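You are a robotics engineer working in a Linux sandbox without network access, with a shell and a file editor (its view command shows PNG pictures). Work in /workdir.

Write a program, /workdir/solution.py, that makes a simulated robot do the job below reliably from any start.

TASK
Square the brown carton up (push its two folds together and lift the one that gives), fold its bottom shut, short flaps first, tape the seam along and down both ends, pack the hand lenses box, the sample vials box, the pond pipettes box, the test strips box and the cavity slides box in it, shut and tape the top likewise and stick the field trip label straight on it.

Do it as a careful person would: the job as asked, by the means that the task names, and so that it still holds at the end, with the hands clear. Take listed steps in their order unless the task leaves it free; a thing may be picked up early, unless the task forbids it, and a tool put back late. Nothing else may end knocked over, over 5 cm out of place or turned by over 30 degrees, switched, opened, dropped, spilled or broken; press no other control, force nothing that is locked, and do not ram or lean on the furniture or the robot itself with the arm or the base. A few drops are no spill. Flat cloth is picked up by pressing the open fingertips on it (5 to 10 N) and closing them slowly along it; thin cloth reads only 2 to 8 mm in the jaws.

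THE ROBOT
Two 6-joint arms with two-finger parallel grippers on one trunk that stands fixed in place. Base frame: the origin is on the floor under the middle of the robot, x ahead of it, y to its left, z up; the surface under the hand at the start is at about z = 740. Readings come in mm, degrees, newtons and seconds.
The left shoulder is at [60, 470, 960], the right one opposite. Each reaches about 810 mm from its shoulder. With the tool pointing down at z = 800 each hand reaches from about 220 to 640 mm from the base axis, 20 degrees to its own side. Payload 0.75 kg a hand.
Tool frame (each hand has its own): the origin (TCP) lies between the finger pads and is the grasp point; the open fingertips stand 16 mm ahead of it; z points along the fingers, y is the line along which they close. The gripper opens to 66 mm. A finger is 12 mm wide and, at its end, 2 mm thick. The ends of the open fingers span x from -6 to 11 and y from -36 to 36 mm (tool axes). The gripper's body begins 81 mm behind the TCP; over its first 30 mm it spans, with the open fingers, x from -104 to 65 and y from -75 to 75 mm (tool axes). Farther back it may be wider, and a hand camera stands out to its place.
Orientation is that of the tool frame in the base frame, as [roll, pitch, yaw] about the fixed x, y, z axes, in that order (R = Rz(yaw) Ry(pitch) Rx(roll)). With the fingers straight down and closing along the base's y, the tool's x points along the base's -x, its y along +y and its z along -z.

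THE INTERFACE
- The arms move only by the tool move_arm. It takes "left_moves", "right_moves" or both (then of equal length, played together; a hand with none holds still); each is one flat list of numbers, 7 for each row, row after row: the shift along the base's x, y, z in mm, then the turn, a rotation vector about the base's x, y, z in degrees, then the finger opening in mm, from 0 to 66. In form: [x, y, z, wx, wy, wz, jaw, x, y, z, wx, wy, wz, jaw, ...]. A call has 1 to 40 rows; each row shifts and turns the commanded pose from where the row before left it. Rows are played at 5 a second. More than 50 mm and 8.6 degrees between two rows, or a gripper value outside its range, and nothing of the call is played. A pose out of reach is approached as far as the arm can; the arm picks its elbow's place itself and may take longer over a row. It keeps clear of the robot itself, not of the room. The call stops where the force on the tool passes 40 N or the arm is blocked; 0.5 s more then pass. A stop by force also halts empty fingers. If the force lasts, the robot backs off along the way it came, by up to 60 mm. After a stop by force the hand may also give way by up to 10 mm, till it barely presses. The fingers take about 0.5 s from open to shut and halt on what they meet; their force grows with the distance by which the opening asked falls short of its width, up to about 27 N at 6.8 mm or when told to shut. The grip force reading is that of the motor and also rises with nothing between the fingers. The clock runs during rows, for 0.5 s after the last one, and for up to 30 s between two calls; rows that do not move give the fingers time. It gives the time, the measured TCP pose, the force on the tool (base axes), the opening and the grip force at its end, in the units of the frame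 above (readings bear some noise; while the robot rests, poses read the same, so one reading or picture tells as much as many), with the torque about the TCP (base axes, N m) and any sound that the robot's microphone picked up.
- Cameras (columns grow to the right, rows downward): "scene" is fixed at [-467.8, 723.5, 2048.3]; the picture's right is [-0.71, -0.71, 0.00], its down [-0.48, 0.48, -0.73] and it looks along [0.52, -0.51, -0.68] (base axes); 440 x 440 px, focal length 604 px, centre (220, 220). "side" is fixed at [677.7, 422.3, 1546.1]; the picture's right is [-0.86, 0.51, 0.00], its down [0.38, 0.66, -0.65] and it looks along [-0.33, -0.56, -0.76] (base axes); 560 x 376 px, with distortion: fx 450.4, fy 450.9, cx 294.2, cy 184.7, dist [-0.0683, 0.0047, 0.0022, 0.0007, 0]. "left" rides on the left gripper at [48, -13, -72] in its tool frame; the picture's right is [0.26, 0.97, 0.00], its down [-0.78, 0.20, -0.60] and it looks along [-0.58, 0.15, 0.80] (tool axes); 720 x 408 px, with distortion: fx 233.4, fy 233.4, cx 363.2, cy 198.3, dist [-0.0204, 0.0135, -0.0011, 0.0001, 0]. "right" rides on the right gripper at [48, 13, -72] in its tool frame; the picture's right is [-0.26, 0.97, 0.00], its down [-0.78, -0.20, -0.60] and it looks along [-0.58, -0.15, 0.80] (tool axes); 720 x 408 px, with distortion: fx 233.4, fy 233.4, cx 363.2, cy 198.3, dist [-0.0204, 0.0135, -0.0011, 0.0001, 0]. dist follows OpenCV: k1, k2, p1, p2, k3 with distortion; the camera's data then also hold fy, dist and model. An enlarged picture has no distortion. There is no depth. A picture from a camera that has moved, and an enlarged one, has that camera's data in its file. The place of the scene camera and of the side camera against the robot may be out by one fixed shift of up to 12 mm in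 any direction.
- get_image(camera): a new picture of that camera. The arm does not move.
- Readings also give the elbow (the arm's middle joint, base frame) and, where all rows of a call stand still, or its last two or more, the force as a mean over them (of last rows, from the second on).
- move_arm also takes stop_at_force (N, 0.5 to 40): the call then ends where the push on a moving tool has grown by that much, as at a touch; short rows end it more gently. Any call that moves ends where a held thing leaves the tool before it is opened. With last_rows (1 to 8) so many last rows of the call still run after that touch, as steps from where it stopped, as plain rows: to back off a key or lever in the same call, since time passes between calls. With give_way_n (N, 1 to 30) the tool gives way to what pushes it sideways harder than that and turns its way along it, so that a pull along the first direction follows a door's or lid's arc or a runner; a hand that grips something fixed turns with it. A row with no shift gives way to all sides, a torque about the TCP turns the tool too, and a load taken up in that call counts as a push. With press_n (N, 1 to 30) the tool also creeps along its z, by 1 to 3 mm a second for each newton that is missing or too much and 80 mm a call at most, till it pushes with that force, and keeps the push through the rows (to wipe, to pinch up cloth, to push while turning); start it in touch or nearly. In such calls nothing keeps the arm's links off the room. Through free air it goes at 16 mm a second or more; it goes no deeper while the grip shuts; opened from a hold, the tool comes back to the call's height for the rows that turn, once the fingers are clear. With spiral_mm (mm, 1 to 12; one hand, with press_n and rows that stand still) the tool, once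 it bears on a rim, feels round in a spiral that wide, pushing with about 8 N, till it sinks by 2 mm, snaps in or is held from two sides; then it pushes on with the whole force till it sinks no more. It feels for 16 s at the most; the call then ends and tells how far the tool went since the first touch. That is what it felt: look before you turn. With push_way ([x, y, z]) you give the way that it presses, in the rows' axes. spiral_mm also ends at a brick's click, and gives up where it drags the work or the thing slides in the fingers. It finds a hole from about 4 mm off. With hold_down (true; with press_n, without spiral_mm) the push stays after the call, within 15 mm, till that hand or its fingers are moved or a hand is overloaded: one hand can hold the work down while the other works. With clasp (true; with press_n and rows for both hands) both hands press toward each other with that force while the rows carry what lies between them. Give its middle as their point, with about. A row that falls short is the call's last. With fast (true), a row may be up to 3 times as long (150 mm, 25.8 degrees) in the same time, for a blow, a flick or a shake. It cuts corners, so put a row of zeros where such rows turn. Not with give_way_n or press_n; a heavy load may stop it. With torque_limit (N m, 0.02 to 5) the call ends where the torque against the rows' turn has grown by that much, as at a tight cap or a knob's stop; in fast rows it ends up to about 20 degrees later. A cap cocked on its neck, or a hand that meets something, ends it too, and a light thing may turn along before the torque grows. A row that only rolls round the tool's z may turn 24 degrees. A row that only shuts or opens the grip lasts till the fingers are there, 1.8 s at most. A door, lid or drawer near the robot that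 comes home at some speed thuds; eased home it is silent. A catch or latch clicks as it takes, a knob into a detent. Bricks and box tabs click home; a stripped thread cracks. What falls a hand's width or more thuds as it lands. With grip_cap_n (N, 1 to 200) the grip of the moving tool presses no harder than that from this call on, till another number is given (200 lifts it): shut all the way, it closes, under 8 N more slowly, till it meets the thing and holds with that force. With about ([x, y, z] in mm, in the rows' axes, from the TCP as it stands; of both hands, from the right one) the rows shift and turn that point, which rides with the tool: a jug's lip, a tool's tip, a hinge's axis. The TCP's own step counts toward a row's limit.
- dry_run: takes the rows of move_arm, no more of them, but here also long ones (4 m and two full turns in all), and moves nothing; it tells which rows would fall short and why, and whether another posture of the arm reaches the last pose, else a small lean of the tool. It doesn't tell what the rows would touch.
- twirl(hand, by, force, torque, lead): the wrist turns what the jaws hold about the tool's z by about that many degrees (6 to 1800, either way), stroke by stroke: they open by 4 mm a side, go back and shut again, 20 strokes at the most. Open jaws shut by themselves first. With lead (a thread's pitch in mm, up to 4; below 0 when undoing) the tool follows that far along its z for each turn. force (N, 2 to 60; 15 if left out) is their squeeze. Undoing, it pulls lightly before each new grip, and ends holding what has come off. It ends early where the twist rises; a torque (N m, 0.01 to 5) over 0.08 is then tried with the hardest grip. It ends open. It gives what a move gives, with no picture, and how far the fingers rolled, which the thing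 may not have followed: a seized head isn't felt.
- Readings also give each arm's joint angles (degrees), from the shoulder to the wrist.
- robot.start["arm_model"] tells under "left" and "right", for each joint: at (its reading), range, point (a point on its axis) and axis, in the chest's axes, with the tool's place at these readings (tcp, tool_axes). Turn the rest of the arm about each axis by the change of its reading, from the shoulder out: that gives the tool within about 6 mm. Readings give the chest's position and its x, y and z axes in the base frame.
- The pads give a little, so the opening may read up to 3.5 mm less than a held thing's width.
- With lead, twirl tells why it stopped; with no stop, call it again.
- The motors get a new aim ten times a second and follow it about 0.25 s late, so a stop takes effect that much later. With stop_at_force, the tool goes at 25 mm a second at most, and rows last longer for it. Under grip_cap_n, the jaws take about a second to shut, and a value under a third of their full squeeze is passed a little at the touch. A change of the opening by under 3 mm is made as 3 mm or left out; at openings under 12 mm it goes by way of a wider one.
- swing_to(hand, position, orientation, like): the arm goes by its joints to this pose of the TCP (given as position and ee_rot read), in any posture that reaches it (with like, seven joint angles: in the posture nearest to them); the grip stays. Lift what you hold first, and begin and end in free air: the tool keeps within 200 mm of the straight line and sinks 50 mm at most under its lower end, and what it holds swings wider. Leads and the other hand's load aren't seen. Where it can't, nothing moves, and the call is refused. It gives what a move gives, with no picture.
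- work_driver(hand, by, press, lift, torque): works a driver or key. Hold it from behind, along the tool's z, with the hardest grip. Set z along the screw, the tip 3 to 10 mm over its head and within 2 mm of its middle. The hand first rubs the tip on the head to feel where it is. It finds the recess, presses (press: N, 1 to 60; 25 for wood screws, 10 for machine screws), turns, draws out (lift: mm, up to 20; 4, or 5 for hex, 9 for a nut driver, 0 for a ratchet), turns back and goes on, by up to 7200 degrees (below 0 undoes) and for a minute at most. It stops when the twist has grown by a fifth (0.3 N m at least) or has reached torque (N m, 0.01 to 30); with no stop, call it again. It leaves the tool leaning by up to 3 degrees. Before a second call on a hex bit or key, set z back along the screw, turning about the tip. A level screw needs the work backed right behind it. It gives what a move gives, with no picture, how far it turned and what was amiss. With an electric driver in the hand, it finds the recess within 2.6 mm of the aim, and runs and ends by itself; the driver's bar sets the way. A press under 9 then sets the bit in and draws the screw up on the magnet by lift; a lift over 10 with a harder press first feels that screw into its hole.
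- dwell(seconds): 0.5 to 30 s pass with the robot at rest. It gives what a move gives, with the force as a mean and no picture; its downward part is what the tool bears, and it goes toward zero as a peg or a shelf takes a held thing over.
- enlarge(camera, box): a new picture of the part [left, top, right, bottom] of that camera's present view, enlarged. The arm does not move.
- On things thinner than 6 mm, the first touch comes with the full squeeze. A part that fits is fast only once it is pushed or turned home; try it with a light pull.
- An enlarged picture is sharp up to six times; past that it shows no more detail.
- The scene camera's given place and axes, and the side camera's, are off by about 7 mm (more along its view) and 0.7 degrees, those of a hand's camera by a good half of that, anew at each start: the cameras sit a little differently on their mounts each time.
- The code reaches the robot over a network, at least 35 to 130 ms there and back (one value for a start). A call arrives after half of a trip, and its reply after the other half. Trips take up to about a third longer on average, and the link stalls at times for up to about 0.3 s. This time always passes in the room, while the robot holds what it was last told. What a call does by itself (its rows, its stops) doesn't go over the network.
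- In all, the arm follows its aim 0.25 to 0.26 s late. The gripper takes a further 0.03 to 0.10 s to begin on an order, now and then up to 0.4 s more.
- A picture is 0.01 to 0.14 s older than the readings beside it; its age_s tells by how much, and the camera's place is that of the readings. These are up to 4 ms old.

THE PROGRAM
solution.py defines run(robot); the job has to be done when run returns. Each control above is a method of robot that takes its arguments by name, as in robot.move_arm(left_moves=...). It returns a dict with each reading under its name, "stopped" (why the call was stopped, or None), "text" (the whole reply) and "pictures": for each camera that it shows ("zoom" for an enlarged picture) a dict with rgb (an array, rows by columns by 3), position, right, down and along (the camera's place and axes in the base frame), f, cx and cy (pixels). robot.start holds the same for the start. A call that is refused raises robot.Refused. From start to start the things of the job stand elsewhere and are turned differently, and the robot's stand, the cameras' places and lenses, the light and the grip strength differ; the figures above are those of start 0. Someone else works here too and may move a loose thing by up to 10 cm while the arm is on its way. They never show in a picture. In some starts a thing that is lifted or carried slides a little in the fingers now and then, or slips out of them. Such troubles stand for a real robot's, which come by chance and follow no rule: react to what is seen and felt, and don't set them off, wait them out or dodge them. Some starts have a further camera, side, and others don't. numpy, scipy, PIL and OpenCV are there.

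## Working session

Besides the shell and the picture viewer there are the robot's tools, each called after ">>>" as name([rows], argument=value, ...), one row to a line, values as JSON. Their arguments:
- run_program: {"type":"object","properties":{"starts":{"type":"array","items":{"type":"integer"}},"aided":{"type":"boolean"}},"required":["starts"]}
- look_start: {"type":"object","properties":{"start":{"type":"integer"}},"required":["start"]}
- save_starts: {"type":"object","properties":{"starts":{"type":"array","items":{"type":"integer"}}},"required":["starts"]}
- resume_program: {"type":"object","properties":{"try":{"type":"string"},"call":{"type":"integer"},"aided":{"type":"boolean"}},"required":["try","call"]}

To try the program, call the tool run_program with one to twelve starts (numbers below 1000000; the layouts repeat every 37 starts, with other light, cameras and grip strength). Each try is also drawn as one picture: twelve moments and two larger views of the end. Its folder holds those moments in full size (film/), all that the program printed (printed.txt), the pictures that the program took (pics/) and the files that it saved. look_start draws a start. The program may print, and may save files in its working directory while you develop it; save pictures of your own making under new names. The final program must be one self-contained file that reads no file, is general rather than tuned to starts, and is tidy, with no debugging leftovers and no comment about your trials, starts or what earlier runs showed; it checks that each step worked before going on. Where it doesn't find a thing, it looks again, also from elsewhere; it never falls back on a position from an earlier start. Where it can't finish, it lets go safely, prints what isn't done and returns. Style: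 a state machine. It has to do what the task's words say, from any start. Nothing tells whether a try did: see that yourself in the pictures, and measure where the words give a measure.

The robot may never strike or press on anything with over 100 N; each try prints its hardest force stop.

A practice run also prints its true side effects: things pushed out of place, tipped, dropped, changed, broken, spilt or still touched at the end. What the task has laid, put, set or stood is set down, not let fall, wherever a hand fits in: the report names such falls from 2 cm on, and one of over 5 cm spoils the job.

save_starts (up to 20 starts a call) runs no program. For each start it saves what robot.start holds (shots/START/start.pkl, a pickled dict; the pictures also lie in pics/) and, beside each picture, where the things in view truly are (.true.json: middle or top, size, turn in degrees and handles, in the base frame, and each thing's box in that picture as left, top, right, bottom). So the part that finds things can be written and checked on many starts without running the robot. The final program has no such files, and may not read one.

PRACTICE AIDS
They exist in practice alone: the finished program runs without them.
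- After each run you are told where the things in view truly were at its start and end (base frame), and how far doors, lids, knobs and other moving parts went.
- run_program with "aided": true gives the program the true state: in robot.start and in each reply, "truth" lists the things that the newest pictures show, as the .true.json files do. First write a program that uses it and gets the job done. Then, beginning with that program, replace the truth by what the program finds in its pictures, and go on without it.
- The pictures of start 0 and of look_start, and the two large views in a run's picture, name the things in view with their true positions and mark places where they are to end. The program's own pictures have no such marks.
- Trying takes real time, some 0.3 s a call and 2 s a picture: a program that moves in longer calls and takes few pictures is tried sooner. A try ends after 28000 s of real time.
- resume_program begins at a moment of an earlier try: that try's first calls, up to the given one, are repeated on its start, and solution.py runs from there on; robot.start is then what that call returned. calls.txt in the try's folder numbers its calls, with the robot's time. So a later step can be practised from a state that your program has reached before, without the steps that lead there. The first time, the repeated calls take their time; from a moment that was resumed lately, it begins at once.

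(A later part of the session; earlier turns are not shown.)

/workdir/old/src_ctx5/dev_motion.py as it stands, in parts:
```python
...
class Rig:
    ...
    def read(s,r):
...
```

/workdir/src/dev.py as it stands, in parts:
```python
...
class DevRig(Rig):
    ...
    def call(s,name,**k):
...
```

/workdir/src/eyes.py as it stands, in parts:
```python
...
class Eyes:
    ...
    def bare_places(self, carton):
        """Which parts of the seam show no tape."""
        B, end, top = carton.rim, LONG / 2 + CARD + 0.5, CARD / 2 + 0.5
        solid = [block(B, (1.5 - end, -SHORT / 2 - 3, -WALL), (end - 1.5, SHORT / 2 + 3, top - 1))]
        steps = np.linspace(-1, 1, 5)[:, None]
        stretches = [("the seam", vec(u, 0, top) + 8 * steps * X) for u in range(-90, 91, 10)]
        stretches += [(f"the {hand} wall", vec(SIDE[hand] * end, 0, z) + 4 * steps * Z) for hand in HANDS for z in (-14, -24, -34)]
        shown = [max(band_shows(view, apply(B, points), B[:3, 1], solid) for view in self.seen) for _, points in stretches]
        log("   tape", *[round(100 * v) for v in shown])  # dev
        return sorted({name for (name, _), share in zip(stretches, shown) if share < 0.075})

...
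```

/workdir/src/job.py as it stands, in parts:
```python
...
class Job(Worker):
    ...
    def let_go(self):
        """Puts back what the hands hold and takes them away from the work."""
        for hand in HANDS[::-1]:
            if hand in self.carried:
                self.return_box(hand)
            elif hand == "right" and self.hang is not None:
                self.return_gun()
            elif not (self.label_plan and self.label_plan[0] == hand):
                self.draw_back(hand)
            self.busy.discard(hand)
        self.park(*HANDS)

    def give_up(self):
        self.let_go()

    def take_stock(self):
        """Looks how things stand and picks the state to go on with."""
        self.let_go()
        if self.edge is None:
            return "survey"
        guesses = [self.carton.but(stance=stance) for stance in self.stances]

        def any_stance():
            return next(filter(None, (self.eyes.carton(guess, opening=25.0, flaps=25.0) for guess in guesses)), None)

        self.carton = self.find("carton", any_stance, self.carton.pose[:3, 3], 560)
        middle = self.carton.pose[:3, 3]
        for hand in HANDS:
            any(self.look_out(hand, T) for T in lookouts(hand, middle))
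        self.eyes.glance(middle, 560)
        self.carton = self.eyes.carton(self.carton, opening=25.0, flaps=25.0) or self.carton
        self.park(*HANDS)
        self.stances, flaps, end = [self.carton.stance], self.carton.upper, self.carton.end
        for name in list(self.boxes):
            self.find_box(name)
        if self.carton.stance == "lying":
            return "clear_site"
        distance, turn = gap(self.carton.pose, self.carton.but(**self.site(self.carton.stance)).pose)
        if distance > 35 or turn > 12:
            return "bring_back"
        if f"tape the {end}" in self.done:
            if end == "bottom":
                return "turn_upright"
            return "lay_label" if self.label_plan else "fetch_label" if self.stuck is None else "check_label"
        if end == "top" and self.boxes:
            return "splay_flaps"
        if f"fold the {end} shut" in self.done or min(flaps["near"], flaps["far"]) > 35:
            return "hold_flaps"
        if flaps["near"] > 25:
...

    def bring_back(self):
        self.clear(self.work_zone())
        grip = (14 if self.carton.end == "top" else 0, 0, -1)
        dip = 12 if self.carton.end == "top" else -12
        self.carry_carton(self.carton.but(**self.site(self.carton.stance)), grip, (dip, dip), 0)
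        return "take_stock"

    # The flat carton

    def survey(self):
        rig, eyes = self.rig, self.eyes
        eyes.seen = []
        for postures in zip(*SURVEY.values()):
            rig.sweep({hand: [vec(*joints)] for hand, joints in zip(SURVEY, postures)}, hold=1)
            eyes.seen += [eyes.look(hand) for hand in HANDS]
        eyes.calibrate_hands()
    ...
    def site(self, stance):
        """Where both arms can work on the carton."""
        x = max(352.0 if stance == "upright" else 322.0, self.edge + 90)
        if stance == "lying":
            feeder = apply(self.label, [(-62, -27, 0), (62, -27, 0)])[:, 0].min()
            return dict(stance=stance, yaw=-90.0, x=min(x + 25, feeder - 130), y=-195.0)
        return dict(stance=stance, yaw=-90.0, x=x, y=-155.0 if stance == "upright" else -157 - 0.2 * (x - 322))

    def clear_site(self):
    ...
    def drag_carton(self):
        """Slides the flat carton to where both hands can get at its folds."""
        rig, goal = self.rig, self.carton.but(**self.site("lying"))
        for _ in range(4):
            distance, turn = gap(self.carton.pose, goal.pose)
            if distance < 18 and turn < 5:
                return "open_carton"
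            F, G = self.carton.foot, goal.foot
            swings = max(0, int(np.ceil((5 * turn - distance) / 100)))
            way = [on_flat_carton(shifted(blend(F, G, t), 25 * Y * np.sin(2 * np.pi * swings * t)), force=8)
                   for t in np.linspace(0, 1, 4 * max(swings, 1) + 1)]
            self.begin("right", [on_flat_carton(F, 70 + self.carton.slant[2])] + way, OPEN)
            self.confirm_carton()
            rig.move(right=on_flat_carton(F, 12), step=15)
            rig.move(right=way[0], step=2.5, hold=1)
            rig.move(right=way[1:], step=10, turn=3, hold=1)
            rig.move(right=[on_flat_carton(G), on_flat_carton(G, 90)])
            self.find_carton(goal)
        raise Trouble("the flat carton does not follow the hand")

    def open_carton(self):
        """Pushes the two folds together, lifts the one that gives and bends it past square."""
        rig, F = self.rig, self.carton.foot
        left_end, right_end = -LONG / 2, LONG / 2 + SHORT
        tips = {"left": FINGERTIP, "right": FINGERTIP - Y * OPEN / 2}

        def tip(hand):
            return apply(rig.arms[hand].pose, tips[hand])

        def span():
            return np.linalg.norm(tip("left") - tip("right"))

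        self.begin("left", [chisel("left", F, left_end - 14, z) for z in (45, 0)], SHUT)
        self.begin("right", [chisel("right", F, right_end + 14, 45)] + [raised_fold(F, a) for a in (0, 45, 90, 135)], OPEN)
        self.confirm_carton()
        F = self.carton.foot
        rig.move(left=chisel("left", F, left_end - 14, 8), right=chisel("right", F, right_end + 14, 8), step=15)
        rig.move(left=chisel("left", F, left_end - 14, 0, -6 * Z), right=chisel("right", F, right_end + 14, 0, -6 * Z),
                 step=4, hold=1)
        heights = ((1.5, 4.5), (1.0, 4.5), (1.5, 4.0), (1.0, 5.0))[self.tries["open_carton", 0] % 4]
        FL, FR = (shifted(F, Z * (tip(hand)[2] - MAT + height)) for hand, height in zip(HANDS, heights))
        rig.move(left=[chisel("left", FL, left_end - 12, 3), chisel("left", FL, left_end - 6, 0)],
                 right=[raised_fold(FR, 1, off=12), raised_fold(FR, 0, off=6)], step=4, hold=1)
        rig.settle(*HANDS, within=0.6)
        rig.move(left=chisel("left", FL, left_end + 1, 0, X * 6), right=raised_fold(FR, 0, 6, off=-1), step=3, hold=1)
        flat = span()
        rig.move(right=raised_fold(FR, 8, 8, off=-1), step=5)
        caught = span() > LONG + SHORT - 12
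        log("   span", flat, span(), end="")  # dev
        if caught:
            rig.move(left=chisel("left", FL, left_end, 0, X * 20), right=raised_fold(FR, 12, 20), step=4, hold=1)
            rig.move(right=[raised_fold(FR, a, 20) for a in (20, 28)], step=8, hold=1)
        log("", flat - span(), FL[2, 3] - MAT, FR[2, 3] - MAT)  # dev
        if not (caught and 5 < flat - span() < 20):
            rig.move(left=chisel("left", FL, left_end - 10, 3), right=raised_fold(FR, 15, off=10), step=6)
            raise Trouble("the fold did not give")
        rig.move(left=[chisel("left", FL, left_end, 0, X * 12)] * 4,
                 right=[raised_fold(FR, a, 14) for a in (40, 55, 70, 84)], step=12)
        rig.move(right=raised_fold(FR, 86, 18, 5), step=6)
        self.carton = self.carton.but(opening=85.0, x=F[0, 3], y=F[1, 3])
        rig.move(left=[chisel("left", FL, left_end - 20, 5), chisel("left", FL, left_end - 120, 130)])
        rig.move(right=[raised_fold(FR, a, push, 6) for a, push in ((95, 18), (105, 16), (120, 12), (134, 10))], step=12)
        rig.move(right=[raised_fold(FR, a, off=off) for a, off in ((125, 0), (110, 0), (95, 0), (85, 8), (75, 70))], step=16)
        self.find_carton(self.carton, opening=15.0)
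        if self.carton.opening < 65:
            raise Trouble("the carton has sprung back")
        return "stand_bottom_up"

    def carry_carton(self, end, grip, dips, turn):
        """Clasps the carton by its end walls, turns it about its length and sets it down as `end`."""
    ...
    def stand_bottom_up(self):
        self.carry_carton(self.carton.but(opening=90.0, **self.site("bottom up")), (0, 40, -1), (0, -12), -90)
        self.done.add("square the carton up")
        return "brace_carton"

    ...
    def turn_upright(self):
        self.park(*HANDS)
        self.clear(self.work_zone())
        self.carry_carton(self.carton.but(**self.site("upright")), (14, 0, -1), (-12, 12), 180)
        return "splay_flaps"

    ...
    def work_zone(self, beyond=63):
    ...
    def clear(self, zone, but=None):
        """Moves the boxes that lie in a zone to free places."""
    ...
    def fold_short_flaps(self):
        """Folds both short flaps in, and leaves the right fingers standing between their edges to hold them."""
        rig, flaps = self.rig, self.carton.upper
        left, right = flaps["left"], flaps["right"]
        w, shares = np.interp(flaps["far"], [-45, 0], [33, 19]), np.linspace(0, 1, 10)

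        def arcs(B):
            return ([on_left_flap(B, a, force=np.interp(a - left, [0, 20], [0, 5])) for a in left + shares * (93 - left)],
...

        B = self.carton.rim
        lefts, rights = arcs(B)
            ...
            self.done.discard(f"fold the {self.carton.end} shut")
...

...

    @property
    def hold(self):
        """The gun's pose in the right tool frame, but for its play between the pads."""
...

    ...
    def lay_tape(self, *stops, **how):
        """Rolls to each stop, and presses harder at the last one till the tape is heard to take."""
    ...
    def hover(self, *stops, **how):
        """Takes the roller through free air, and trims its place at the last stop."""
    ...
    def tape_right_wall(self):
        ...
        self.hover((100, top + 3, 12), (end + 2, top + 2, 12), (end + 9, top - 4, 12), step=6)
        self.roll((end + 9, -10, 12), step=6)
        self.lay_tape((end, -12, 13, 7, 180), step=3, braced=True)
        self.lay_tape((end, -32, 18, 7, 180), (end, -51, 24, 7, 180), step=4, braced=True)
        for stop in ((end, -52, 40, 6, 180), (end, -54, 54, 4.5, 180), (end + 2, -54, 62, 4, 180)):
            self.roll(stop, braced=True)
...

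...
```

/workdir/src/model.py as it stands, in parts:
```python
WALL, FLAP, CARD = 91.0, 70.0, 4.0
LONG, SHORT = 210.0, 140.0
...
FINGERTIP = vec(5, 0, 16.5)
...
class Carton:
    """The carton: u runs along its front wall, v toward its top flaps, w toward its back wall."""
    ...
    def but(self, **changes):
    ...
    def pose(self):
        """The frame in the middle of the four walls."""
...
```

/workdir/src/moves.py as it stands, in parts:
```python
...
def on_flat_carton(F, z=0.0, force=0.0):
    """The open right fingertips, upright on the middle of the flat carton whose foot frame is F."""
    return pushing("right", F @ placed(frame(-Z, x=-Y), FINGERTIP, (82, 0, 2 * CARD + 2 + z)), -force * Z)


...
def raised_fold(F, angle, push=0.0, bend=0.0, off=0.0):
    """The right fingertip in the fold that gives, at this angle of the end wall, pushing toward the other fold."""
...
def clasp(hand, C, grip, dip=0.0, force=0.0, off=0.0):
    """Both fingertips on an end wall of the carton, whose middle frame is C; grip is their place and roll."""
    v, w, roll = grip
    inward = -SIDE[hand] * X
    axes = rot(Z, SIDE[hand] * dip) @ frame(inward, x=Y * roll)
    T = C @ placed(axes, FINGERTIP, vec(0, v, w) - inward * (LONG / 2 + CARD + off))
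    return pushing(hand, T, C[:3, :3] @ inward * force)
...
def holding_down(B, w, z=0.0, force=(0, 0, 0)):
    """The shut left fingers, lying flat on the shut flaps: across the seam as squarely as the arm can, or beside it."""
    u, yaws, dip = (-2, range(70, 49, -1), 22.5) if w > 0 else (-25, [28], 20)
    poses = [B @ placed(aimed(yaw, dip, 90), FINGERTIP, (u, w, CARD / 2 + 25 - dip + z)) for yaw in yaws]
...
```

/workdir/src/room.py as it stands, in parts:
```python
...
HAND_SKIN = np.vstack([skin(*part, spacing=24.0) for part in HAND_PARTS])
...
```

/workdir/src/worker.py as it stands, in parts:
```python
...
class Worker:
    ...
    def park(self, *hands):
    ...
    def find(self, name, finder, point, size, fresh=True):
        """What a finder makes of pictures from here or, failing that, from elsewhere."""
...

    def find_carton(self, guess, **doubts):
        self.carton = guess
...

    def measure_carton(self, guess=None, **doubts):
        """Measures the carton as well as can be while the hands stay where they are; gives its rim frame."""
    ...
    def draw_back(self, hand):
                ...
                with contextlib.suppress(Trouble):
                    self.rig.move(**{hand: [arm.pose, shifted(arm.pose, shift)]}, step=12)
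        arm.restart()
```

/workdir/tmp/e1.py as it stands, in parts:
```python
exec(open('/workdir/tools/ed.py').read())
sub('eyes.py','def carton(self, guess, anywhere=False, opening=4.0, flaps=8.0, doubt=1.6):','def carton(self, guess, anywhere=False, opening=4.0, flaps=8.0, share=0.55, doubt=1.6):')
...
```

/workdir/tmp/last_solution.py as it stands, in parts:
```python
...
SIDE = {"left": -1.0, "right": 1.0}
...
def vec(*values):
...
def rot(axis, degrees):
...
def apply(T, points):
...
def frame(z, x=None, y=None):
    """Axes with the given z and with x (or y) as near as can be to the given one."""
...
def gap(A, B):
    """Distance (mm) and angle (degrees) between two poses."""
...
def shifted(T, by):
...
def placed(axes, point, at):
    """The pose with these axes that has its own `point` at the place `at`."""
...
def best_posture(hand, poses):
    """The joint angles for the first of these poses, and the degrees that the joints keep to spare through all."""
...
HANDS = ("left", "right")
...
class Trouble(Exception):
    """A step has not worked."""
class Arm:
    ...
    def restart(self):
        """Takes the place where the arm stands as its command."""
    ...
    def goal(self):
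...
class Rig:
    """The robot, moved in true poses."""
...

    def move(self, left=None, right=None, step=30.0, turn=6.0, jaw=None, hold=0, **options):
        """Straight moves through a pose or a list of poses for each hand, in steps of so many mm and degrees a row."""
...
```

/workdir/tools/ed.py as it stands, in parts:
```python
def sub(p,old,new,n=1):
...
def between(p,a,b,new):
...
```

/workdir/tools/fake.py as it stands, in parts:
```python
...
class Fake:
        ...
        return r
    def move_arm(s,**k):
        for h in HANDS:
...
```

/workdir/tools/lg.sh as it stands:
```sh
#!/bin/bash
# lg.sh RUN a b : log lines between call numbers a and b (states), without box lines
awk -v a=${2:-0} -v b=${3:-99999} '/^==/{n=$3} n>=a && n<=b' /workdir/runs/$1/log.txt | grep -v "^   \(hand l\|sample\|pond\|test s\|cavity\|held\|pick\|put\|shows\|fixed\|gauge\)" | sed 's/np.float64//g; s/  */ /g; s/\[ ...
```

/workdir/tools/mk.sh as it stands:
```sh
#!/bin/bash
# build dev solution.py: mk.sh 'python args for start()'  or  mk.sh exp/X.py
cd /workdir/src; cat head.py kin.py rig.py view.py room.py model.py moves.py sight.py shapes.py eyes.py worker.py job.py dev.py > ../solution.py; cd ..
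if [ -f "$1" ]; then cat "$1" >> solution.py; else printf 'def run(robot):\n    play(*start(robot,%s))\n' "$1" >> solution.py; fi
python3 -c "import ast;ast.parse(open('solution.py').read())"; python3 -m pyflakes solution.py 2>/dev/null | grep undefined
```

```bash
cd /workdir && cp -r src old/src_ctx10a && cat tools/ed.py && cat > tmp/e.py <<'E'
exec(open('/workdir/tools/ed.py').read())
sub('rig','''    def move(self, left=None''','''    def renew(self, hand):
        """Gives a hand in free air its command anew, since a stop leaves that known only roughly."""
        arm = self.arms[hand]
        angles = Rotation.from_matrix(arm.told[:3, :3]).as_euler("xyz", degrees=True)
        self.call("swing_to", hand=hand, position=arm.told[:3, 3].tolist(), orientation=angles.tolist(),
                  like=np.insert(arm.sent, 2, 0).tolist())

    def move(self, left=None''')
sub('worker','''                    self.rig.move(**{hand: [arm.pose, shifted(arm.pose, shift)]}, step=12)
        arm.restart()
''','''                    self.rig.move(**{hand: [arm.pose, shifted(arm.pose, shift)]}, step=12)
''')
sub('job','''step=15)
        arm.restart()
''','''step=15)
''')
sub('job','''step=12)
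            rig.right.restart()
''','''step=12)
''')
sub('job','''            self.busy.discard(hand)
        self.park(*HANDS)

''','''            self.busy.discard(hand)
        for hand in HANDS:
            self.park(hand)
            self.rig.renew(hand)

''')
sub('moves','(82, 0, 2 * CARD + 2 + z)','(82, 0, 2 * CARD + 6.5 + z)')
sub('job','2 * np.pi * swings * t)), force=8)','2 * np.pi * swings * t)), force=6)')
between('moves','''    """Both fingertips on an end wall''','''    T = C @ placed(axes, FINGERTIP, vec(0, v, w)''','''    """Both fingertips on an end wall of the carton, whose middle frame is C; grip is their place and roll."""
    v, w, roll = grip
    inward = -SIDE[hand] * X
    axes = rot(Z, SIDE[hand] * dip) @ frame(inward, x=-Y) @ rot(Z, SIDE[hand] * roll)
''')
sub('job','(0, 40, -1), (0, -12), -90)','(0, 40, 0), (0, -12), -90)')
sub('job','(14, 0, -1), (-12, 12), 180)','(14, 0, 13), (-12, 12), 180)')
sub('eyes','share < 0.075','share < 0.05')
E
python3 tmp/e.py; sed -n 36,42p src/moves.py; grep -n "def search_carton" -A22 src/shapes.py; grep -n "def fit_carton" -A25 src/shapes.py
```

```text
def sub(p,old,new,n=1):
    p='/workdir/src/'+p; s=open(p).read(); assert s.count(old)>=1,(p,old); s=s.replace(old,new) if n==0 else s.replace(old,new,n); open(p,'w').write(s)
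def between(p,a,b,new):
    p='/workdir/src/'+p; s=open(p).read(); i=s.index(a); j=s.index(b,i) if b else len(s); open(p,'w').write(s[:i]+new+s[j:])
    return pushing(hand, T, C[:3, :3] @ inward * force)


def on_flap_top(B, angle, radius=50.0):
    """The right jaws round the free edge of the upper left short flap; B is the rim frame."""
    return B @ pose(rot(Y, angle), (-LONG / 2 - 2, 0, -CARD)) @ placed(frame(-Z, x=-Y), FINGERTIP, (0, 0, radius))

102:def search_carton(views, guess, low, high, yaws):
103-    height = guess.pose[2, 3]
104-    corners = guess.but(x=0, y=0, yaw=0).corners()
105-    half = np.ptp(corners, axis=0) / 2 if guess.stance == "lying" else vec(LONG, SHORT, WALL) / 2 + CARD
106-    at, _ = search(views, [("card", height, [block(HERE, -half, half)], 1.0)], yaws, low, high, cell=8.0)
107-    return guess.but(**dict(zip(("x", "y", "yaw"), at)))
108-
109-
110-def likeliest_flaps(views, guess):
111-    """The carton with each upper flap at the angle at which its outline shows best."""
112-    def showing(carton, side):
113-        blocks = dict(zip(carton.panels(), panel_blocks(carton)))
114-        flap, score = list(blocks).index((side, carton.end)), 0.0
115-        for view in views:
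116-            part, _, points, out = outline(view, list(blocks.values()), [], 7.0)
117-            if np.sum(part == flap) > 2:
118-                _, found, covered, _ = find_edges(view, "card", points[part == flap], out[part == flap], 7.0)
119-                score += found.sum() - 0.7 * np.sum(~found & ~covered)
120-        return score
121-
122-    for k in (0, 2, 1, 3):
123-        angles = guess.flaps[guess.end]
124-        tried = [guess.with_flaps(np.where(np.arange(4) == k, a, angles)) for a in [angles[k], *range(-70, 91, 10)]]
87:def fit_carton(views, guess, reach=20.0, hiding=(), spread=(20, 20, 10), opening=0.0, flaps=(0, 0, 0, 0)):
88-    """Fits the carton's place and, as far as they are given a spread, its opening and its upper flaps."""
89-    spreads = np.array([*spread, opening, *flaps], float)
90-    free = spreads > 0
91-    every = np.array([guess.x, guess.y, guess.yaw, guess.opening, *guess.flaps[guess.end]])
92-
93-    def carton(numbers):
94-        every[free] = numbers
95-        return guess.but(**dict(zip(("x", "y", "yaw", "opening"), every))).with_flaps(every[4:])
96-
97-    fit = Fit(views, lambda numbers: [("card", panel_blocks(carton(numbers)), list(hiding))], every[free], spreads[free], reach)
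98-    fit.carton = carton(fit.numbers)
99-    return fit
100-
101-
102-def search_carton(views, guess, low, high, yaws):
103-    height = guess.pose[2, 3]
104-    corners = guess.but(x=0, y=0, yaw=0).corners()
105-    half = np.ptp(corners, axis=0) / 2 if guess.stance == "lying" else vec(LONG, SHORT, WALL) / 2 + CARD
106-    at, _ = search(views, [("card", height, [block(HERE, -half, half)], 1.0)], yaws, low, high, cell=8.0)
107-    return guess.but(**dict(zip(("x", "y", "yaw"), at)))
108-
109-
110-def likeliest_flaps(views, guess):
111-    """The carton with each upper flap at the angle at which its outline shows best."""
112-    def showing(carton, side):Traceback (most recent call last):
  File "/workdir/tmp/e.py", line 2, in <module>
    sub('rig','''    def move(self, left=None''','''    def renew(self, hand):
    ~~~^^^^^^^^^^^^^^^^^^^^^^^^^^^^^^^^^^^^^^^^^^^^^^^^^^^^^^^^^^^^^^^^^^^^^^^
            """Gives a hand in free air its command anew, since a stop leaves that known only roughly."""
            ^^^^^^^^^^^^^^^^^^^^^^^^^^^^^^^^^^^^^^^^^^^^^^^^^^^^^^^^^^^^^^^^^^^^^^^^^^^^^^^^^^^^^^^^^^^^^
    ...<4 lines>...
    
    
        def move(self, left=None''')
        ^^^^^^^^^^^^^^^^^^^^^^^^^^^^
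  File "<string>", line 2, in sub
FileNotFoundError: [Errno 2] No such file or directory: '/workdir/src/rig'
```

```bash
cd /workdir && cat > tools/ed.py <<'E'
def _p(p): return '/workdir/src/'+p+('' if p.endswith('.py') else '.py')
def sub(p,old,new,n=1):
    p=_p(p); s=open(p).read(); assert s.count(old)>=1,(p,old); s=s.replace(old,new) if n==0 else s.replace(old,new,n); open(p,'w').write(s)
def between(p,a,b,new):
    p=_p(p); s=open(p).read(); i=s.index(a); j=s.index(b,i) if b else len(s); open(p,'w').write(s[:i]+new+s[j:])
E
python3 tmp/e.py && cat > tmp/e.py <<'E'
exec(open('/workdir/tools/ed.py').read())
sub('model','''    @property
    def end(self):''','''    def opened(self, angle):
        """The lying carton with its front wall in the same place and its end walls at another angle."""
        other = self.but(opening=angle)
        x, y = (self.pose + self.foot - other.foot)[:2, 3]
        return other.but(x=x, y=y)

    @property
    def end(self):''')
between('worker','    def find_carton(','    def measure_carton(','''    def find_carton(self, *guesses, size=480, **doubts):
        def finder():
            return next(filter(None, (self.eyes.carton(guess, **doubts) for guess in guesses)), None)

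        self.carton = guesses[0]
        self.carton = self.find("carton", finder, self.carton.pose[:3, 3], size)

''')
between('job','        guesses = [self.carton.but(stance=stance)','        middle = self.carton.pose[:3, 3]','''        guesses = [self.carton.but(stance=stance) for stance in self.stances]
        guesses += [guess.opened(angle) for guess in guesses if guess.stance == "lying" for angle in (2.0, 35.0, 82.0)]
        self.find_carton(*guesses, size=560, opening=25.0, flaps=25.0)
''')
sub('job','''        distance, turn = gap(self.carton.pose, self.carton.but(**self.site(self.carton.stance)).pose)
        if distance > 35 or turn > 12:
            return "bring_back"
''','''        if self.misplaced():
            return "bring_back"
''')
between('job','    def bring_back(self):','    # The flat carton','''    def misplaced(self):
        """Whether the carton stands too far from its site; after several failed steps, less will do."""
        carton, stage = self.carton, len(self.done)
        distance, turn = gap(carton.pose, carton.but(**self.site(carton.stance)).pose)
        slack = 1.0 if sum(count for (_, at), count in self.tries.items() if at == stage) < 3 else 0.45
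        shutting = f"tape the {carton.end}" not in self.done and not (carton.end == "top" and self.boxes)
        beyond = shutting and best_posture("left", [holding_down(carton.rim, 12, 0, -12 * Z)])[1] < 1
        return self.tries["bring_back", stage] < 3 and (distance > 35 * slack or turn > 12 * slack or beyond)

    def bring_back(self):
        self.tries["bring_back", len(self.done)] += 1
        self.clear(self.work_zone())
        grip, dip = ((20, 0, 13), 12) if self.carton.end == "top" else ((0, 0, 0), -12)
        self.carry_carton(self.carton.but(**self.site(self.carton.stance)), grip, (dip, dip), 0)
        return "take_stock"

''')
sub('job','''        return dict(stance=stance, yaw=-90.0, x=x, y=-155.0 if stance == "upright" else -157 - 0.2 * (x - 322))
''','''        if stance == "bottom up":
            return dict(stance=stance, yaw=-90.0, x=x, y=-157 - 0.2 * (x - 322))
        return dict(stance=stance, yaw=-90.0, x=x, y=-155 - 0.25 * max(self.edge - 228, 0) if self.boxes else -146.0)
''')
between('job','        rig, goal = self.rig, self.carton.but(**self.site("lying"))','            swings =','''        rig, goal = self.rig, self.carton.but(opening=2.0, **self.site("lying"))
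        for _ in range(4):
            F, G = self.carton.foot, goal.foot
            distance, turn = gap(F, G)
            if distance < 18 and turn < 5 and self.carton.opening < 15:
                return "open_carton"
''')
sub('job','''            self.find_carton(goal)
        raise Trouble("the flat carton''','''            creased = self.carton.opening > 5
            self.find_carton(goal.opened(2.0 + 6 * creased), opening=15.0 * creased)
        raise Trouble("the flat carton''')
sub('job','''        left_end, right_end = -LONG / 2, LONG / 2 + SHORT
''','''        left_end, right_end = -LONG / 2, LONG / 2 + SHORT
        ajar = (self.carton.opening - 2.5) * (self.carton.opening > 5)
''')
sub('job','right=[raised_fold(FR, 1, off=12), raised_fold(FR, 0, off=6)]','right=[raised_fold(FR, ajar + 1, off=12), raised_fold(FR, ajar, off=6)]')
sub('job','right=raised_fold(FR, 0, 6, off=-1)','right=raised_fold(FR, ajar, 6, off=-1)')
sub('job','right=raised_fold(FR, 8, 8, off=-1)','right=raised_fold(FR, ajar + 8, 8, off=-1)')
sub('job','right=raised_fold(FR, 12, 20)','right=raised_fold(FR, ajar + 12, 20)')
sub('job','[raised_fold(FR, a, 20) for a in (20, 28)]','[raised_fold(FR, a, 20) for a in (20 + ajar / 2, 28)]')
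sub('job','5 < flat - span() < 20','5 < flat - span() < 24')
sub('job','self.find_carton(self.carton, opening=15.0)','self.find_carton(self.carton, self.carton.opened(35.0), self.carton.opened(5.0), opening=15.0)')
sub('job','''        rig, flaps = self.rig, self.carton.upper
        left, right''','''        if self.misplaced():
            return "bring_back"
        rig, flaps = self.rig, self.carton.upper
        left, right''')
sub('moves','range(70, 49, -1)','range(70, 63, -1)')
E
python3 tmp/e.py; sed -i 's/    def move_arm(s,\*\*k):/    def swing_to(s,**k): return s.reply()\n    def move_arm(s,**k):/' tools/fake.py; cat > tmp/c4.py <<'E'
exec(open('/workdir/tools/lib.py').read())
np.set_printoptions(precision=0,suppress=True,linewidth=200)
for name,c,grip,dip in (('bu',Carton('bottom up',322,-157,-90),(14,0,13),-12),('up',Carton('upright',352,-155,-90),(14,0,13),12),('up',Carton('upright',326,-180,-84),(20,0,13),12),('up',Carton('upright',387,-157,-113),(20,0,13),12),('up',Carton('upright',387,-157,-70),(20,0,13),12),('up',Carton('upright',352,-255,-90),(20,0,13),12),('up',Carton('upright',452,-155,-90),(20,0,13),12),('up',Carton('upright',352,-55,-90),(20,0,13),12),('up',Carton('upright',272,-155,-90),(20,0,13),12),('bu',Carton('bottom up',350,-157,-113),(0,0,0),-12),('bu',Carton('bottom up',350,-157,-70),(0,0,0),-12)):
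    print(name,c.x,c.y,c.yaw,*[f'{h[0]} {best_posture(h,[T])[0]} {best_posture(h,[T])[1]:.0f} z{apply(T,HAND_SKIN)[:,2].min():.0f}' for h in HANDS for T in (clasp(h,c.pose,grip,dip,12),)])
for y in (-146,-155,-160,-165,-170,-175):
    print(y,[ '%.0f'%best_posture("left", [holding_down(Carton(s,x,y,yaw).rim, 12, 0, -12 * Z)])[1] for s,x in (('upright',352),('upright',370),('bottom up',322),('bottom up',360)) for yaw in (-94,-90,-86)])
E
python3 tmp/c4.py
```

```text
bu 322 -157 -90 l [ 52.  42. 106. 130.  56.  37.] 28 z756 r [  0.  33. 138.  86.  79.  23.] 37 z752
up 352 -155 -90 l [  49.   49.   98.  126.   57. -142.] 21 z759 r [   2.   41.  129.   87.   79. -157.] 18 z755
up 326 -180 -84 l [  57.   47.  103.  144.   54. -150.] 23 z766 r [  -3.   40.  128.   77.   81. -155.] 20 z760
up 387 -157 -113 l [  41.   70.   50.   86.   73. -105.] 0 z762 r [   7.   39.  147.  119.   81. -172.] 3 z762
up 387 -157 -70 l [  57.   46.  106.  163.   52. -159.] 12 z767 r [   5.   50.   96.   68.   90. -135.] 20 z759
up 352 -255 -90 l [  57.   58.   76.  126.   45. -130.] 12 z766 r [ -17.   41.  126.   68.   83. -154.] 21 z760
up 452 -155 -90 l [  41.   57.   77.  110.   55. -124.] 13 z765 r [   3.   46.  107.   84.   80. -140.] 24 z761
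up 352 -55 -90 l [  38.   43.  115.  119.   67. -148.] 27 z764 r [  21.   40.  126.  105.   74. -154.] 21 z762
up 272 -155 -90 l [  57.   44.  111.  139.   59. -152.] 23 z766 r [   1.   39.  145.   90.   78. -171.] 4 z761
bu 350 -157 -113 l [43. 58. 67. 89. 71. 57.] 12 z770 r [  7.  28. 157. 120.  81.  -5.] 21 z769
bu 350 -157 -70 l [ 62.  37. 114. 169.  50.   6.] 6 z773 r [  5.  40. 108.  68.  90.  31.] 30 z768
-146 ['10', '7', '6', '9', '7', '7', '18', '16', '13', '16', '14', '11']
-155 ['7', '7', '6', '6', '7', '5', '16', '13', '10', '14', '11', '8']
-160 ['7', '6', '5', '7', '7', '4', '15', '12', '8', '13', '10', '7']
-165 ['6', '7', '4', '7', '6', '3', '14', '10', '8', '12', '8', '7']
-170 ['7', '5', '2', '7', '4', '1', '12', '9', '7', '10', '6', '7']
-175 ['7', '4', '1', '6', '3', '-1', '11', '7', '7', '9', '7', '7']
```

```bash
cd /workdir && W=200 tools/lg.sh 108_start24 236 297 | cut -c1-170; tools/mk.sh "'108_start24',274,trace=1,halt=0,stop='put_gun_back'"; true
```

```text
== tape_left_wall 240 t0
 miss [0.8 0.4 -1.3] [0. 0. 0.] 0 -143 -20
 hang #245 Rscsi 236 0.43 d0.6 [17.9 0.1 0.7 11.4 0.9] | true [17.5 -0.4] roller err [-0.6 4.4 4.6]
 C #249 LRscsi 310 0.75 d0.9 bo [329.4 -152.7 -87.4 87.2] [90 90 90 90] | err [-0.5 2.8 0.2 -0.3] [90 89 90 90] 
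 miss [-0.4 0. -0.5] [0.6 0.3 -0.9] 0 -131 -46
 miss [0.5 -0.4 0.8] [0.3 0.3 -1.3] 0 -131 -46
253 t373 r p[315.4 -31.6 1103.6] e[-6.5 6.2 -6.1] F[-5. -9. -13.] w22.6 heard=rip
 miss [-3.4 -2.7 1.3] [0.7 0. -0.7] 0 -121 -46
 miss [-3.5 -1.4 -0.5] [0.7 -1.9 0.2] 0 -121 -46
255 t376 r p[310.7 -37.9 1124. ] e[-8.3 8.7 -6.3] F[6. 21. 2.] w22.6 heard=rip
 miss [-3. 1.4 0.7] [0.7 -2.9 -0.2] 0 -121 -26
256 t378 r p[312.5 -50.1 1141.4] e[-7.8 9.6 -8.9] F[7. 22. 4.] w22.6 heard=rip
 miss [-3. -0.3 2.8] [0.7 -1.9 0.3] 0 -121 -6
 miss [-0.7 2.5 -1.8] [0.7 -2.1 2.2] 0 -91 22
 miss [0.6 0.4 1.1] [0.2 -0.4 1. ] 0 -91 22
259 t385 r p[316. -94.5 1159.9] e[2. 0.3 -0.6] F[-2. -3. 2.] w21.7 heard=rip
 miss [-2. -1.1 2.9] [0.6 -0.1 1.7] 0 -90 14
 hang #262 Rscsi 229 0.42 d0.6 [17.9 0.7 1.1 13.8 0.9] | true [17. 0.6] roller err [1.3 3.3 4.4]
 C #266 LRscsi 304 0.74 d0.8 bo [326.8 -152.3 -87.5 87. ] [90 90 90 90] | err [-0.4 3.1 0.2 -0.5] [90 90 90 90] 
 roller -90.65 3.34 8.99
== tape_seam 266 t0
268 t394 r p[311.5 -152.6 1154.4] e[-2. 0.2 -0.2] F[4. 5. 6.] w21.7 heard=rip
 miss [-2.3 4.4 4.7] [-0.8 -0.9 1.7] 0 -65 14
269 t396 r p[317.4 -212.3 1143.3] e[-1.9 1.1 2.1] F[5. 6. 6.] w21.7 heard=rip, rip
 miss [0.7 1.7 2.7] [-2.4 2.2 1.7] 0 -40 14
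270 t399 r p[321.9 -280.1 1127. ] e[-1.4 1.5 5.5] F[3. 3. 5.] w21.7 heard=rip
 miss [1.5 -1.9 -2.2] [-1.9 3.4 1.7] 0 -10 14
271 t402 r p[322.8 -340.2 1105.4] e[-1.1 2.9 6.8] F[1. 2. 4.] w21.7 heard=rip
 miss [2.2 -0.7 -5. ] [-0.8 2.1 1.7] 0 20 14
272 t404 r p[325.5 -400.1 1067.4] e[0.3 1.3 0.3] F[-0. 0. 3.] w22.3 heard=rip
 miss [-0.9 2.2 1.3] [0.8 1.6 1.7] 0 48 14
273 t407 r p[330.1 -450. 1027.1] e[0.8 0.9 -0.8] F[0. 2. 3.] w22.3 heard=rip
 miss [0.8 -1.5 -0.1] [0.2 3.1 1.7] 0 74 14
== tape_right_wall 274 t408
 hang #279 LRscsi 257 0.42 d0.6 [17.4 5.1 2.1 12.4 0.4] | true [17. 5.8] roller err [-0.1 0.7 4.3]
 C #283 LRscsi 170 0.41 d1.3 NONE | true [329.9 -155.5 -87.6 87.5] [90 90 90 90] 
 C #283 LRscsi 201 0.51 d1.3 bo [329.1 -155.7 -88.4 88.6] [90 90 90 90] | err [-0.8 -0.2 -0.8 1.1] [90 90 90 90] 
285 t421 r p[330.7 -481.7 1007.4] e[0.4 0. -0.5] F[-4. 5. 2.] w22.3 heard=rip
 miss [-0.9 0.8 -0.1] [0.7 2.1 1.7] 0 97 14
 miss [-0.1 -3.8 -1.6] [0. 2.6 1.7] 0 130 10
 miss [-0.3 -0.4 -0.1] [-0. -0.1 0.6] 0 130 10
 miss [-0. -1.3 1.3] [-0.2 -0.3 0.5] 0 130 -10
 miss [8.4 6.6 -5.3] [-0.2 -1.3 1.4] 0 121 -12
 miss [10.7 4.1 -4.1] [-0.2 3.4 -2.3] 1 121 -12
 miss [11.6 0.8 -2.3] [-0.2 6.3 -5.2] 2 121 -12
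 miss [12.5 0.5 -1.9] [-0.2 6.8 -6.8] 3 121 -12
293 t434 l p[310.4 -39.1 880.4] e[2.6 0.9 -3.5] F[-2. 6. 1.] w0.0 r p[335.4 -484.3 972. ] e[-0.9 0.3 0.1] F[5. -6. -2.] w22.3 heard=rip
 miss [16. 2. -4.4] [-0.2 7.1 -8.1] 3 121 -32
 miss [21.7 0.5 -16.5] [-0.2 8.5 -11.1] 3 121 -51
295 t439 l p[317. -34.9 878.6] e[7.8 4.1 -4.8] F[0. 4. 0.] w0.0 r p[338.2 -425.1 1035.1] e[2. 3.3 10.1] F[-1. -2. 7.] w23.6 heard=rip
 miss [31.5 -10.4 -21.5] [-0.2 8.9 -14. ] 3 121 -52
!! TROUBLE tape_right_wall 295 something holds the tape gun up
 PEEK 296 Bb=90 Bw=92 Fb=90 Ft=0 Lb=90 Lt=0 Lw=88
== take_stock 296 t0
298 t445 r p[462.3 -533.2 1063.1] e[1.4 1.1 5.1] F[-3. 0. -3.] w21.7 heard=snap
 C #309 scsi 201 0.93 d1.7 NONE | true [325.9 -160.4 -85.3 87.5] [90 90 90 90] 
 lookout carton right
 C #313 scsiRscsi 559 0.85 d0.8 bo [325.6 -160.1 -85.5 89.7] [90 84 76 85] | err [-0.4 0.3 -0.2 2.2] [90 90 90 90] 
 C #319 LRscsi 463 0.81 d0.8 bo [325.6 -161.2 -85.6 89.1] [93 90 83 81] | err [-0.4 -0.8 -0.3 1.6] [90 90 90 90] 
```

>>> resume_program(try="108_start24", call=274, aided=true)

```text
start 24: the program ran to its end; ended at 442 s after 44 calls; force stops 0; side effects: pond box left is still touched; pond gun is still touched; picture: runs/113_start24/film.png
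truly, at the start (base frame, mm): brown carton middle [365.0, -126.0, 743.0], turned -98.0 degrees; hand lenses box middle [345.0, 168.0, 756.0], turned -35.0 degrees; brown carton inside top [325.0, -121.0, 815.0], turned -98.0 degrees; sample vials box middle [367.0, 62.0, 758.0], turned 82.0 degrees; pond pipettes box middle [400.0, 298.0, 754.0], turned 165.0 degrees; test strips box middle [228.0, 116.0, 753.0], turned -122.0 degrees; cavity slides box middle [550.0, 163.0, 751.0], turned 166.0 degrees; field trip label middle [555.0, -47.0, 815.0], turned -96.0 degrees; brown carton left wall middle [370.0, -92.0, 750.0], turned to 2.0 degrees (shut 90.0, open 0.0); brown carton back wall middle [344.0, -265.0, 752.0], turned to 178.0 degrees (shut 90.0, open 0.0); brown carton front top flap middle [445.0, -138.0, 743.0], turned to 0.0 degrees (shut 90.0, open 0.0); brown carton left top flap middle [446.0, -103.0, 750.0], turned to 0.0 degrees (shut 90.0, open 0.0); brown carton back top flap middle [425.0, -277.0, 752.0], turned to 0.0 degrees (shut 90.0, open 0.0); brown carton front bottom flap middle [284.0, -114.0, 743.0], turned to 0.0 degrees (shut 90.0, open 0.0); brown carton left bottom flap middle [293.0, -80.0, 750.0], turned to 0.0 degrees (shut 90.0, open 0.0); brown carton back bottom flap middle [264.0, -253.0, 752.0], turned to 0.0 degrees (shut 90.0, open 0.0)
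truly, at the end (base frame, mm): brown carton middle [252.0, -159.0, 858.0], turned -84.0 degrees; hand lenses box middle [389.0, 198.0, 756.0], turned 142.0 degrees; brown carton inside top [324.0, -152.0, 898.0], turned -84.0 degrees; sample vials box middle [506.0, 357.0, 757.0], turned 166.0 degrees; pond pipettes box middle [400.0, 298.0, 754.0], turned 165.0 degrees; test strips box middle [266.0, 276.0, 753.0], turned 139.0 degrees; cavity slides box middle [550.0, 163.0, 751.0], turned 166.0 degrees; field trip label middle [555.0, -47.0, 815.0], turned -96.0 degrees; brown carton left wall middle [314.0, -48.0, 858.0], turned to 87.5 degrees (shut 90.0, open 0.0); brown carton left bottom flap middle [316.0, -84.0, 900.0], turned to 90.0 degrees (shut 90.0, open 0.0); brown carton left top flap middle [314.0, -48.0, 781.0], turned to 0.0 degrees (shut 90.0, open 0.0); red tape gun middle [342.0, -323.0, 1014.0], turned 92.0 degrees; brown carton front bottom flap middle [288.0, -155.0, 903.0], turned to 90.3 degrees (shut 90.0, open 0.0); brown carton back bottom flap middle [360.0, -154.0, 904.0], turned to 90.2 degrees (shut 90.0, open 0.0); brown carton back wall middle [396.0, -151.0, 858.0], turned to 92.5 degrees (shut 90.0, open 0.0); brown carton front top flap middle [252.0, -159.0, 777.0], turned to 0.2 degrees (shut 90.0, open 0.0)
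truly, parts that move: brown carton left wall turns from 90 (shut) to 0 (open) degrees: 2 at the start, 2 to 135 on the way, 87.5 at the end; brown carton back wall turns from 90 (shut) to 0 (open) degrees: 178 at the start, 45 to 178 on the way, 92.5 at the end; brown carton front top flap turns from 90 (shut) to 0 (open) degrees: 0 at the start, -0.1 to 2.4 on the way, 0.2 at the end; brown carton left top flap turns from 90 (shut) to 0 (open) degrees: 0 at the start, 0 to 0 on the way, 0 at the end; brown carton back top flap turns from 90 (shut) to 0 (open) degrees: 0 at the start, -0.4 to 6.1 on the way, -0.4 at the end; brown carton front bottom flap turns from 90 (shut) to 0 (open) degrees: 0 at the start, -4.4 to 90.4 on the way, 90.3 at the end; brown carton left bottom flap turns from 90 (shut) to 0 (open) degrees: 0 at the start, 0 to 103.9 on the way, 90 at the end; brown carton back bottom flap turns from 90 (shut) to 0 (open) degrees: 0 at the start, -9.5 to 90.2 on the way, 90.2 at the end
tape_right_wall: something holds the tape gun up
```

```bash
cd /workdir && cut -c1-220 runs/113*/log.txt
```

```text
== tape_right_wall 274 t0
   hang #279 LRscsi 256 0.43 d0.6 [17.4  5.   1.8 12.2  0.3] | true [17.   5.8] roller err [-0.3  0.2  4.1]
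   C #283 LRscsi 160 0.38 d1.3 NONE | true [ 329.9 -155.5  -87.6   87.5] [90 90 90 90] 
   C #283 LRscsi 205 0.50 d1.2 bo [ 329.2 -155.6  -88.4   88.5] [90 90 90 90] | err [-0.7 -0.1 -0.8  1. ] [90 90 90 90] 
   miss [-0.6  1.  -0.2] [0.7 2.1 1.7] 0 287 97 14 13 8 w 22.3 true [16.7  5.7] [100.3  -4.7  12.7] C [ 3.5  2.9 -0.2 87.5] 1 rip
   miss [-0.6 -4.  -0.6] [0.3 2.8 1.7] 0 290 130 10 12 w 21.7 true [16.3  0. ] [129.5   1.9  15.7] C [ 3.5  2.9 -0.2 87.5] 1
   miss [-0.1 -0.9  0.3] [-0.2 -0.   1.3] 0 293 130 10 12 w 21.7 true [16.8 -0. ] [128.3  -2.5  14.7] C [ 3.5  2.9 -0.2 87.5] 1
   miss [-0.3 -0.5  0.8] [-0.2 -0.6  1.6] 0 296 130 -10 12 w 21.7 true [16.5  0.2] [128.3  -2.   -5.3] C [ 3.5  2.9 -0.2 87.5] 1
   miss [ 8.   5.2 -5.3] [-0.4 -0.9  2.2] 0 299 121 -12 13 7 w 21.7 true [16.4 -0.1] [104.5  -8.6  12. ] C [ 5.3  0.1  1.5 87.5] 1
   miss [11.6  3.8 -5.1] [-0.4  2.7 -1.6] 1 302 121 -12 13 7 w 21.7 true [16.9 -0.3] [100.2  -7.3  11.4] C [ 6.2 -0.1  1.4 87.5] 2
   miss [12.2  2.  -2.3] [-0.4  5.4 -5.1] 2 305 121 -12 13 7 w 21.7 true [16.5  0.9] [97.2 -4.6 13.4] C [ 8.1  0.1  1.4 87.5] 6
   miss [12.8  0.9 -1.2] [-0.4  6.8 -6.8] 3 308 121 -12 13 7 w 21.7 true [16.5  0.9] [104.4  -1.2  12.4] C [ 8.5  0.1  1.3 87.5] 6
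   miss [16.   1.3 -5.3] [-0.4  7.5 -7.6] 3 311 121 -32 18 7 w 22.3 true [16.6  5.2] [95.4 -1.9 13.4] C [ 8.9  0.1  1.3 87.5] 6
   miss [ 22.4  -0.3 -15.4] [ -0.4   8.3 -11.3] 3 314 121 -51 24 7 w 23.2 true [16.   7.6] [74.   0.2 13.4] C [ 8.   0.1  1.4 87.5] 4 rip
   miss [ 31.5  -9.5 -21.1] [ -0.4   8.2 -14. ] 3 317 121 -52 40 6 w 23.6 true [16.4  7.8] [53.6  8.9 13.2] C [ 6.5 -0.   1.7 87.5] 1 rip
!! TROUBLE tape_right_wall 317 something holds the tape gun up
   PEEK 318 Bb=90 Bw=92 Fb=90 Ft=0 Lb=90 Lt=0 Lw=88
```

```bash
cd /workdir
cat > tmp/e.py <<'E'
exec(open('/workdir/tools/ed.py').read())
sub('job','''        self.roll((end + 9, -10, 12), step=6)
        self.lay_tape((end, -12, 13, 7, 180), step=3, braced=True)
        self.lay_tape((end, -32, 18, 7, 180), (end, -51, 24, 7, 180), step=4, braced=True)
''','''        self.roll((end + 8, -15, 13), step=6)
        self.lay_tape((end, -29, 16, 7, 180), step=3, braced=True)
        self.lay_tape((end, -51, 24, 7, 180), step=4, braced=True)
''')
E
python3 tmp/e.py; grep -n "end + 8, -15" src/job.py; tools/mk.sh "'108_start24',274,trace=1,halt=0,stop='turn_upright'"
```

```text
713:        self.roll((end + 8, -15, 13), step=6)
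```

>>> resume_program(try="108_start24", call=274, aided=true)

```text
start 24: the program ran to its end; ended at 474 s after 58 calls; force stops 0; side effects: none; picture: runs/114_start24/film.png
truly, at the start (base frame, mm): brown carton middle [365.0, -126.0, 743.0], turned -98.0 degrees; hand lenses box middle [345.0, 168.0, 756.0], turned -35.0 degrees; brown carton inside top [325.0, -121.0, 815.0], turned -98.0 degrees; sample vials box middle [367.0, 62.0, 758.0], turned 82.0 degrees; pond pipettes box middle [400.0, 298.0, 754.0], turned 165.0 degrees; test strips box middle [228.0, 116.0, 753.0], turned -122.0 degrees; cavity slides box middle [550.0, 163.0, 751.0], turned 166.0 degrees; field trip label middle [555.0, -47.0, 815.0], turned -96.0 degrees; brown carton left wall middle [370.0, -92.0, 750.0], turned to 2.0 degrees (shut 90.0, open 0.0); brown carton back wall middle [344.0, -265.0, 752.0], turned to 178.0 degrees (shut 90.0, open 0.0); brown carton front top flap middle [445.0, -138.0, 743.0], turned to 0.0 degrees (shut 90.0, open 0.0); brown carton left top flap middle [446.0, -103.0, 750.0], turned to 0.0 degrees (shut 90.0, open 0.0); brown carton back top flap middle [425.0, -277.0, 752.0], turned to 0.0 degrees (shut 90.0, open 0.0); brown carton front bottom flap middle [284.0, -114.0, 743.0], turned to 0.0 degrees (shut 90.0, open 0.0); brown carton left bottom flap middle [293.0, -80.0, 750.0], turned to 0.0 degrees (shut 90.0, open 0.0); brown carton back bottom flap middle [264.0, -253.0, 752.0], turned to 0.0 degrees (shut 90.0, open 0.0)
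truly, at the end (base frame, mm): brown carton middle [254.0, -152.0, 858.0], turned -84.0 degrees; hand lenses box middle [389.0, 198.0, 756.0], turned 142.0 degrees; brown carton inside top [326.0, -145.0, 898.0], turned -84.0 degrees; sample vials box middle [506.0, 357.0, 757.0], turned 166.0 degrees; pond pipettes box middle [400.0, 298.0, 754.0], turned 165.0 degrees; test strips box middle [266.0, 276.0, 753.0], turned 139.0 degrees; cavity slides box middle [550.0, 163.0, 751.0], turned 166.0 degrees; field trip label middle [555.0, -47.0, 815.0], turned -96.0 degrees; brown carton right wall middle [337.0, -255.0, 858.0], turned to 87.5 degrees (shut 90.0, open 0.0); brown carton left wall middle [316.0, -42.0, 858.0], turned to 87.5 degrees (shut 90.0, open 0.0); brown carton left bottom flap middle [318.0, -78.0, 900.0], turned to 89.9 degrees (shut 90.0, open 0.0); brown carton right bottom flap middle [335.0, -219.0, 900.0], turned to 89.9 degrees (shut 90.0, open 0.0); brown carton right top flap middle [337.0, -255.0, 781.0], turned to -0.0 degrees (shut 90.0, open 0.0); brown carton left top flap middle [316.0, -42.0, 781.0], turned to 0.0 degrees (shut 90.0, open 0.0); brown carton back bottom flap middle [362.0, -148.0, 904.0], turned to 90.1 degrees (shut 90.0, open 0.0); brown carton front bottom flap middle [290.0, -149.0, 903.0], turned to 90.3 degrees (shut 90.0, open 0.0)
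truly, parts that move: brown carton left wall turns from 90 (shut) to 0 (open) degrees: 2 at the start, 2 to 87.5 on the way, 87.5 at the end; brown carton back wall turns from 90 (shut) to 0 (open) degrees: 178 at the start, 92.5 to 178 on the way, 92.5 at the end; brown carton front top flap turns from 90 (shut) to 0 (open) degrees: 0 at the start, 0 to 0 on the way, 0 at the end; brown carton left top flap turns from 90 (shut) to 0 (open) degrees: 0 at the start, 0 to 0 on the way, 0 at the end; brown carton back top flap turns from 90 (shut) to 0 (open) degrees: 0 at the start, 0 to 1.5 on the way, 1.2 at the end; brown carton front bottom flap turns from 90 (shut) to 0 (open) degrees: 0 at the start, 0 to 90.3 on the way, 90.3 at the end; brown carton left bottom flap turns from 90 (shut) to 0 (open) degrees: 0 at the start, 0 to 90 on the way, 89.9 at the end; brown carton back bottom flap turns from 90 (shut) to 0 (open) degrees: 0 at the start, 0 to 90.2 on the way, 90.1 at the end
```

```bash
cd /workdir && cut -c1-220 $(ls -d runs/11[4-9]* | tail -1)/log.txt
```

```text
== tape_right_wall 274 t0
   hang #279 LRscsi 254 0.41 d0.6 [17.4  5.   2.  12.4  0.4] | true [17.   5.8] roller err [-0.2  0.1  4.3]
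   C #283 LRscsi 160 0.38 d1.3 NONE | true [ 329.9 -155.5  -87.6   87.5] [90 90 90 90] 
   C #283 LRscsi 205 0.51 d1.2 bo [ 329.1 -155.5  -88.5   88.6] [90 90 90 90] | err [-0.8 -0.1 -0.8  1.1] [90 90 90 90] 
   miss [0.  0.4 0.1] [0.7 2.1 1.7] 0 287 97 14 13 8 w 22.3 true [16.2  5.3] [100.3  -2.3  11.4] C [ 3.5  3.  -0.1 87.5] 1 rip
   miss [-1.3 -3.7  0.2] [0.7 2.4 1.7] 0 290 130 10 12 w 21.7 true [16.9  0.1] [129.4  -0.4  15.7] C [ 3.5  3.  -0.1 87.5] 1
   miss [-0.4 -1.  -0.6] [-0.2 -0.2  1.9] 0 293 130 10 12 w 21.7 true [16.9  0.4] [128.5  -2.8  17. ] C [ 3.5  3.  -0.1 87.5] 1
   miss [0.4 1.5 0.9] [-0.5 -0.9  1.5] 0 296 129 -15 13 w 21.7 true [16.7 -0.1] [126.7  -5.2 -11.1] C [ 3.5  3.  -0.1 87.5] 1
   miss [ 1.  -0.2  0.3] [-0.2  0.1  2. ] 0 299 121 -29 16 7 w 22.3 true [16.7 -3.6] [119.8  -6.2 -23.4] C [ 1.6  0.7  2.5 87.5] 1 rip
   miss [ 3.1  1.8 -2.5] [-0.2  0.   2.3] 0 302 121 -51 24 7 w 22.6 true [16.  -5.4] [119.8  -4.3 -48.7] C [ 2.6  1.2  2.2 87.5] 1 rip
   miss [ 2.7 -2.3 -1.6] [-0.2  1.3  0.5] 0 305 121 -52 40 6 w 22.6 true [16.1 -5.6] [119.5  -1.9 -50.3] C [ 3.1  2.5  2.5 87.5] 1
   miss [ 1.2 -2.9 -2. ] [-0.2 -0.4 -0.6] 0 308 121 -54 54 4 w 22.6 true [16.1 -5.9] [123.   -1.9 -52.4] C [ 2.   2.3  2.6 87.5] 1 snap
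   miss [ 0.  -2.7 -2.2] [-0.2 -2.4 -2. ] 0 311 123 -54 62 4 w 22.6 true [16.1 -5.4] [125.5  -0.5 -50.7] C [ 1.1  2.7  1.9 87.5] 1
== put_gun_back 313 t445
   red tape gun #322 LRscsi 311 0.69 d0.9 [ 372.8 -539.7  769.    15.3] | err [1.6 1.4 0.  0.6] 
== check_tape 322 t0
   C #332 scsiLRscsi 589 0.76 d1.0 bo [ 329.3 -152.4  -85.9   88.1] [90 90 90 90] | err [-0.1  0.1 -0.3  0.6] [90 90 90 90] 
   tape 81 81 81 80 79 78 77 77 76 75 75 75 76 77 76 76 72 61 53 18 17 17 52 50 51
== turn_upright 332 t0
```

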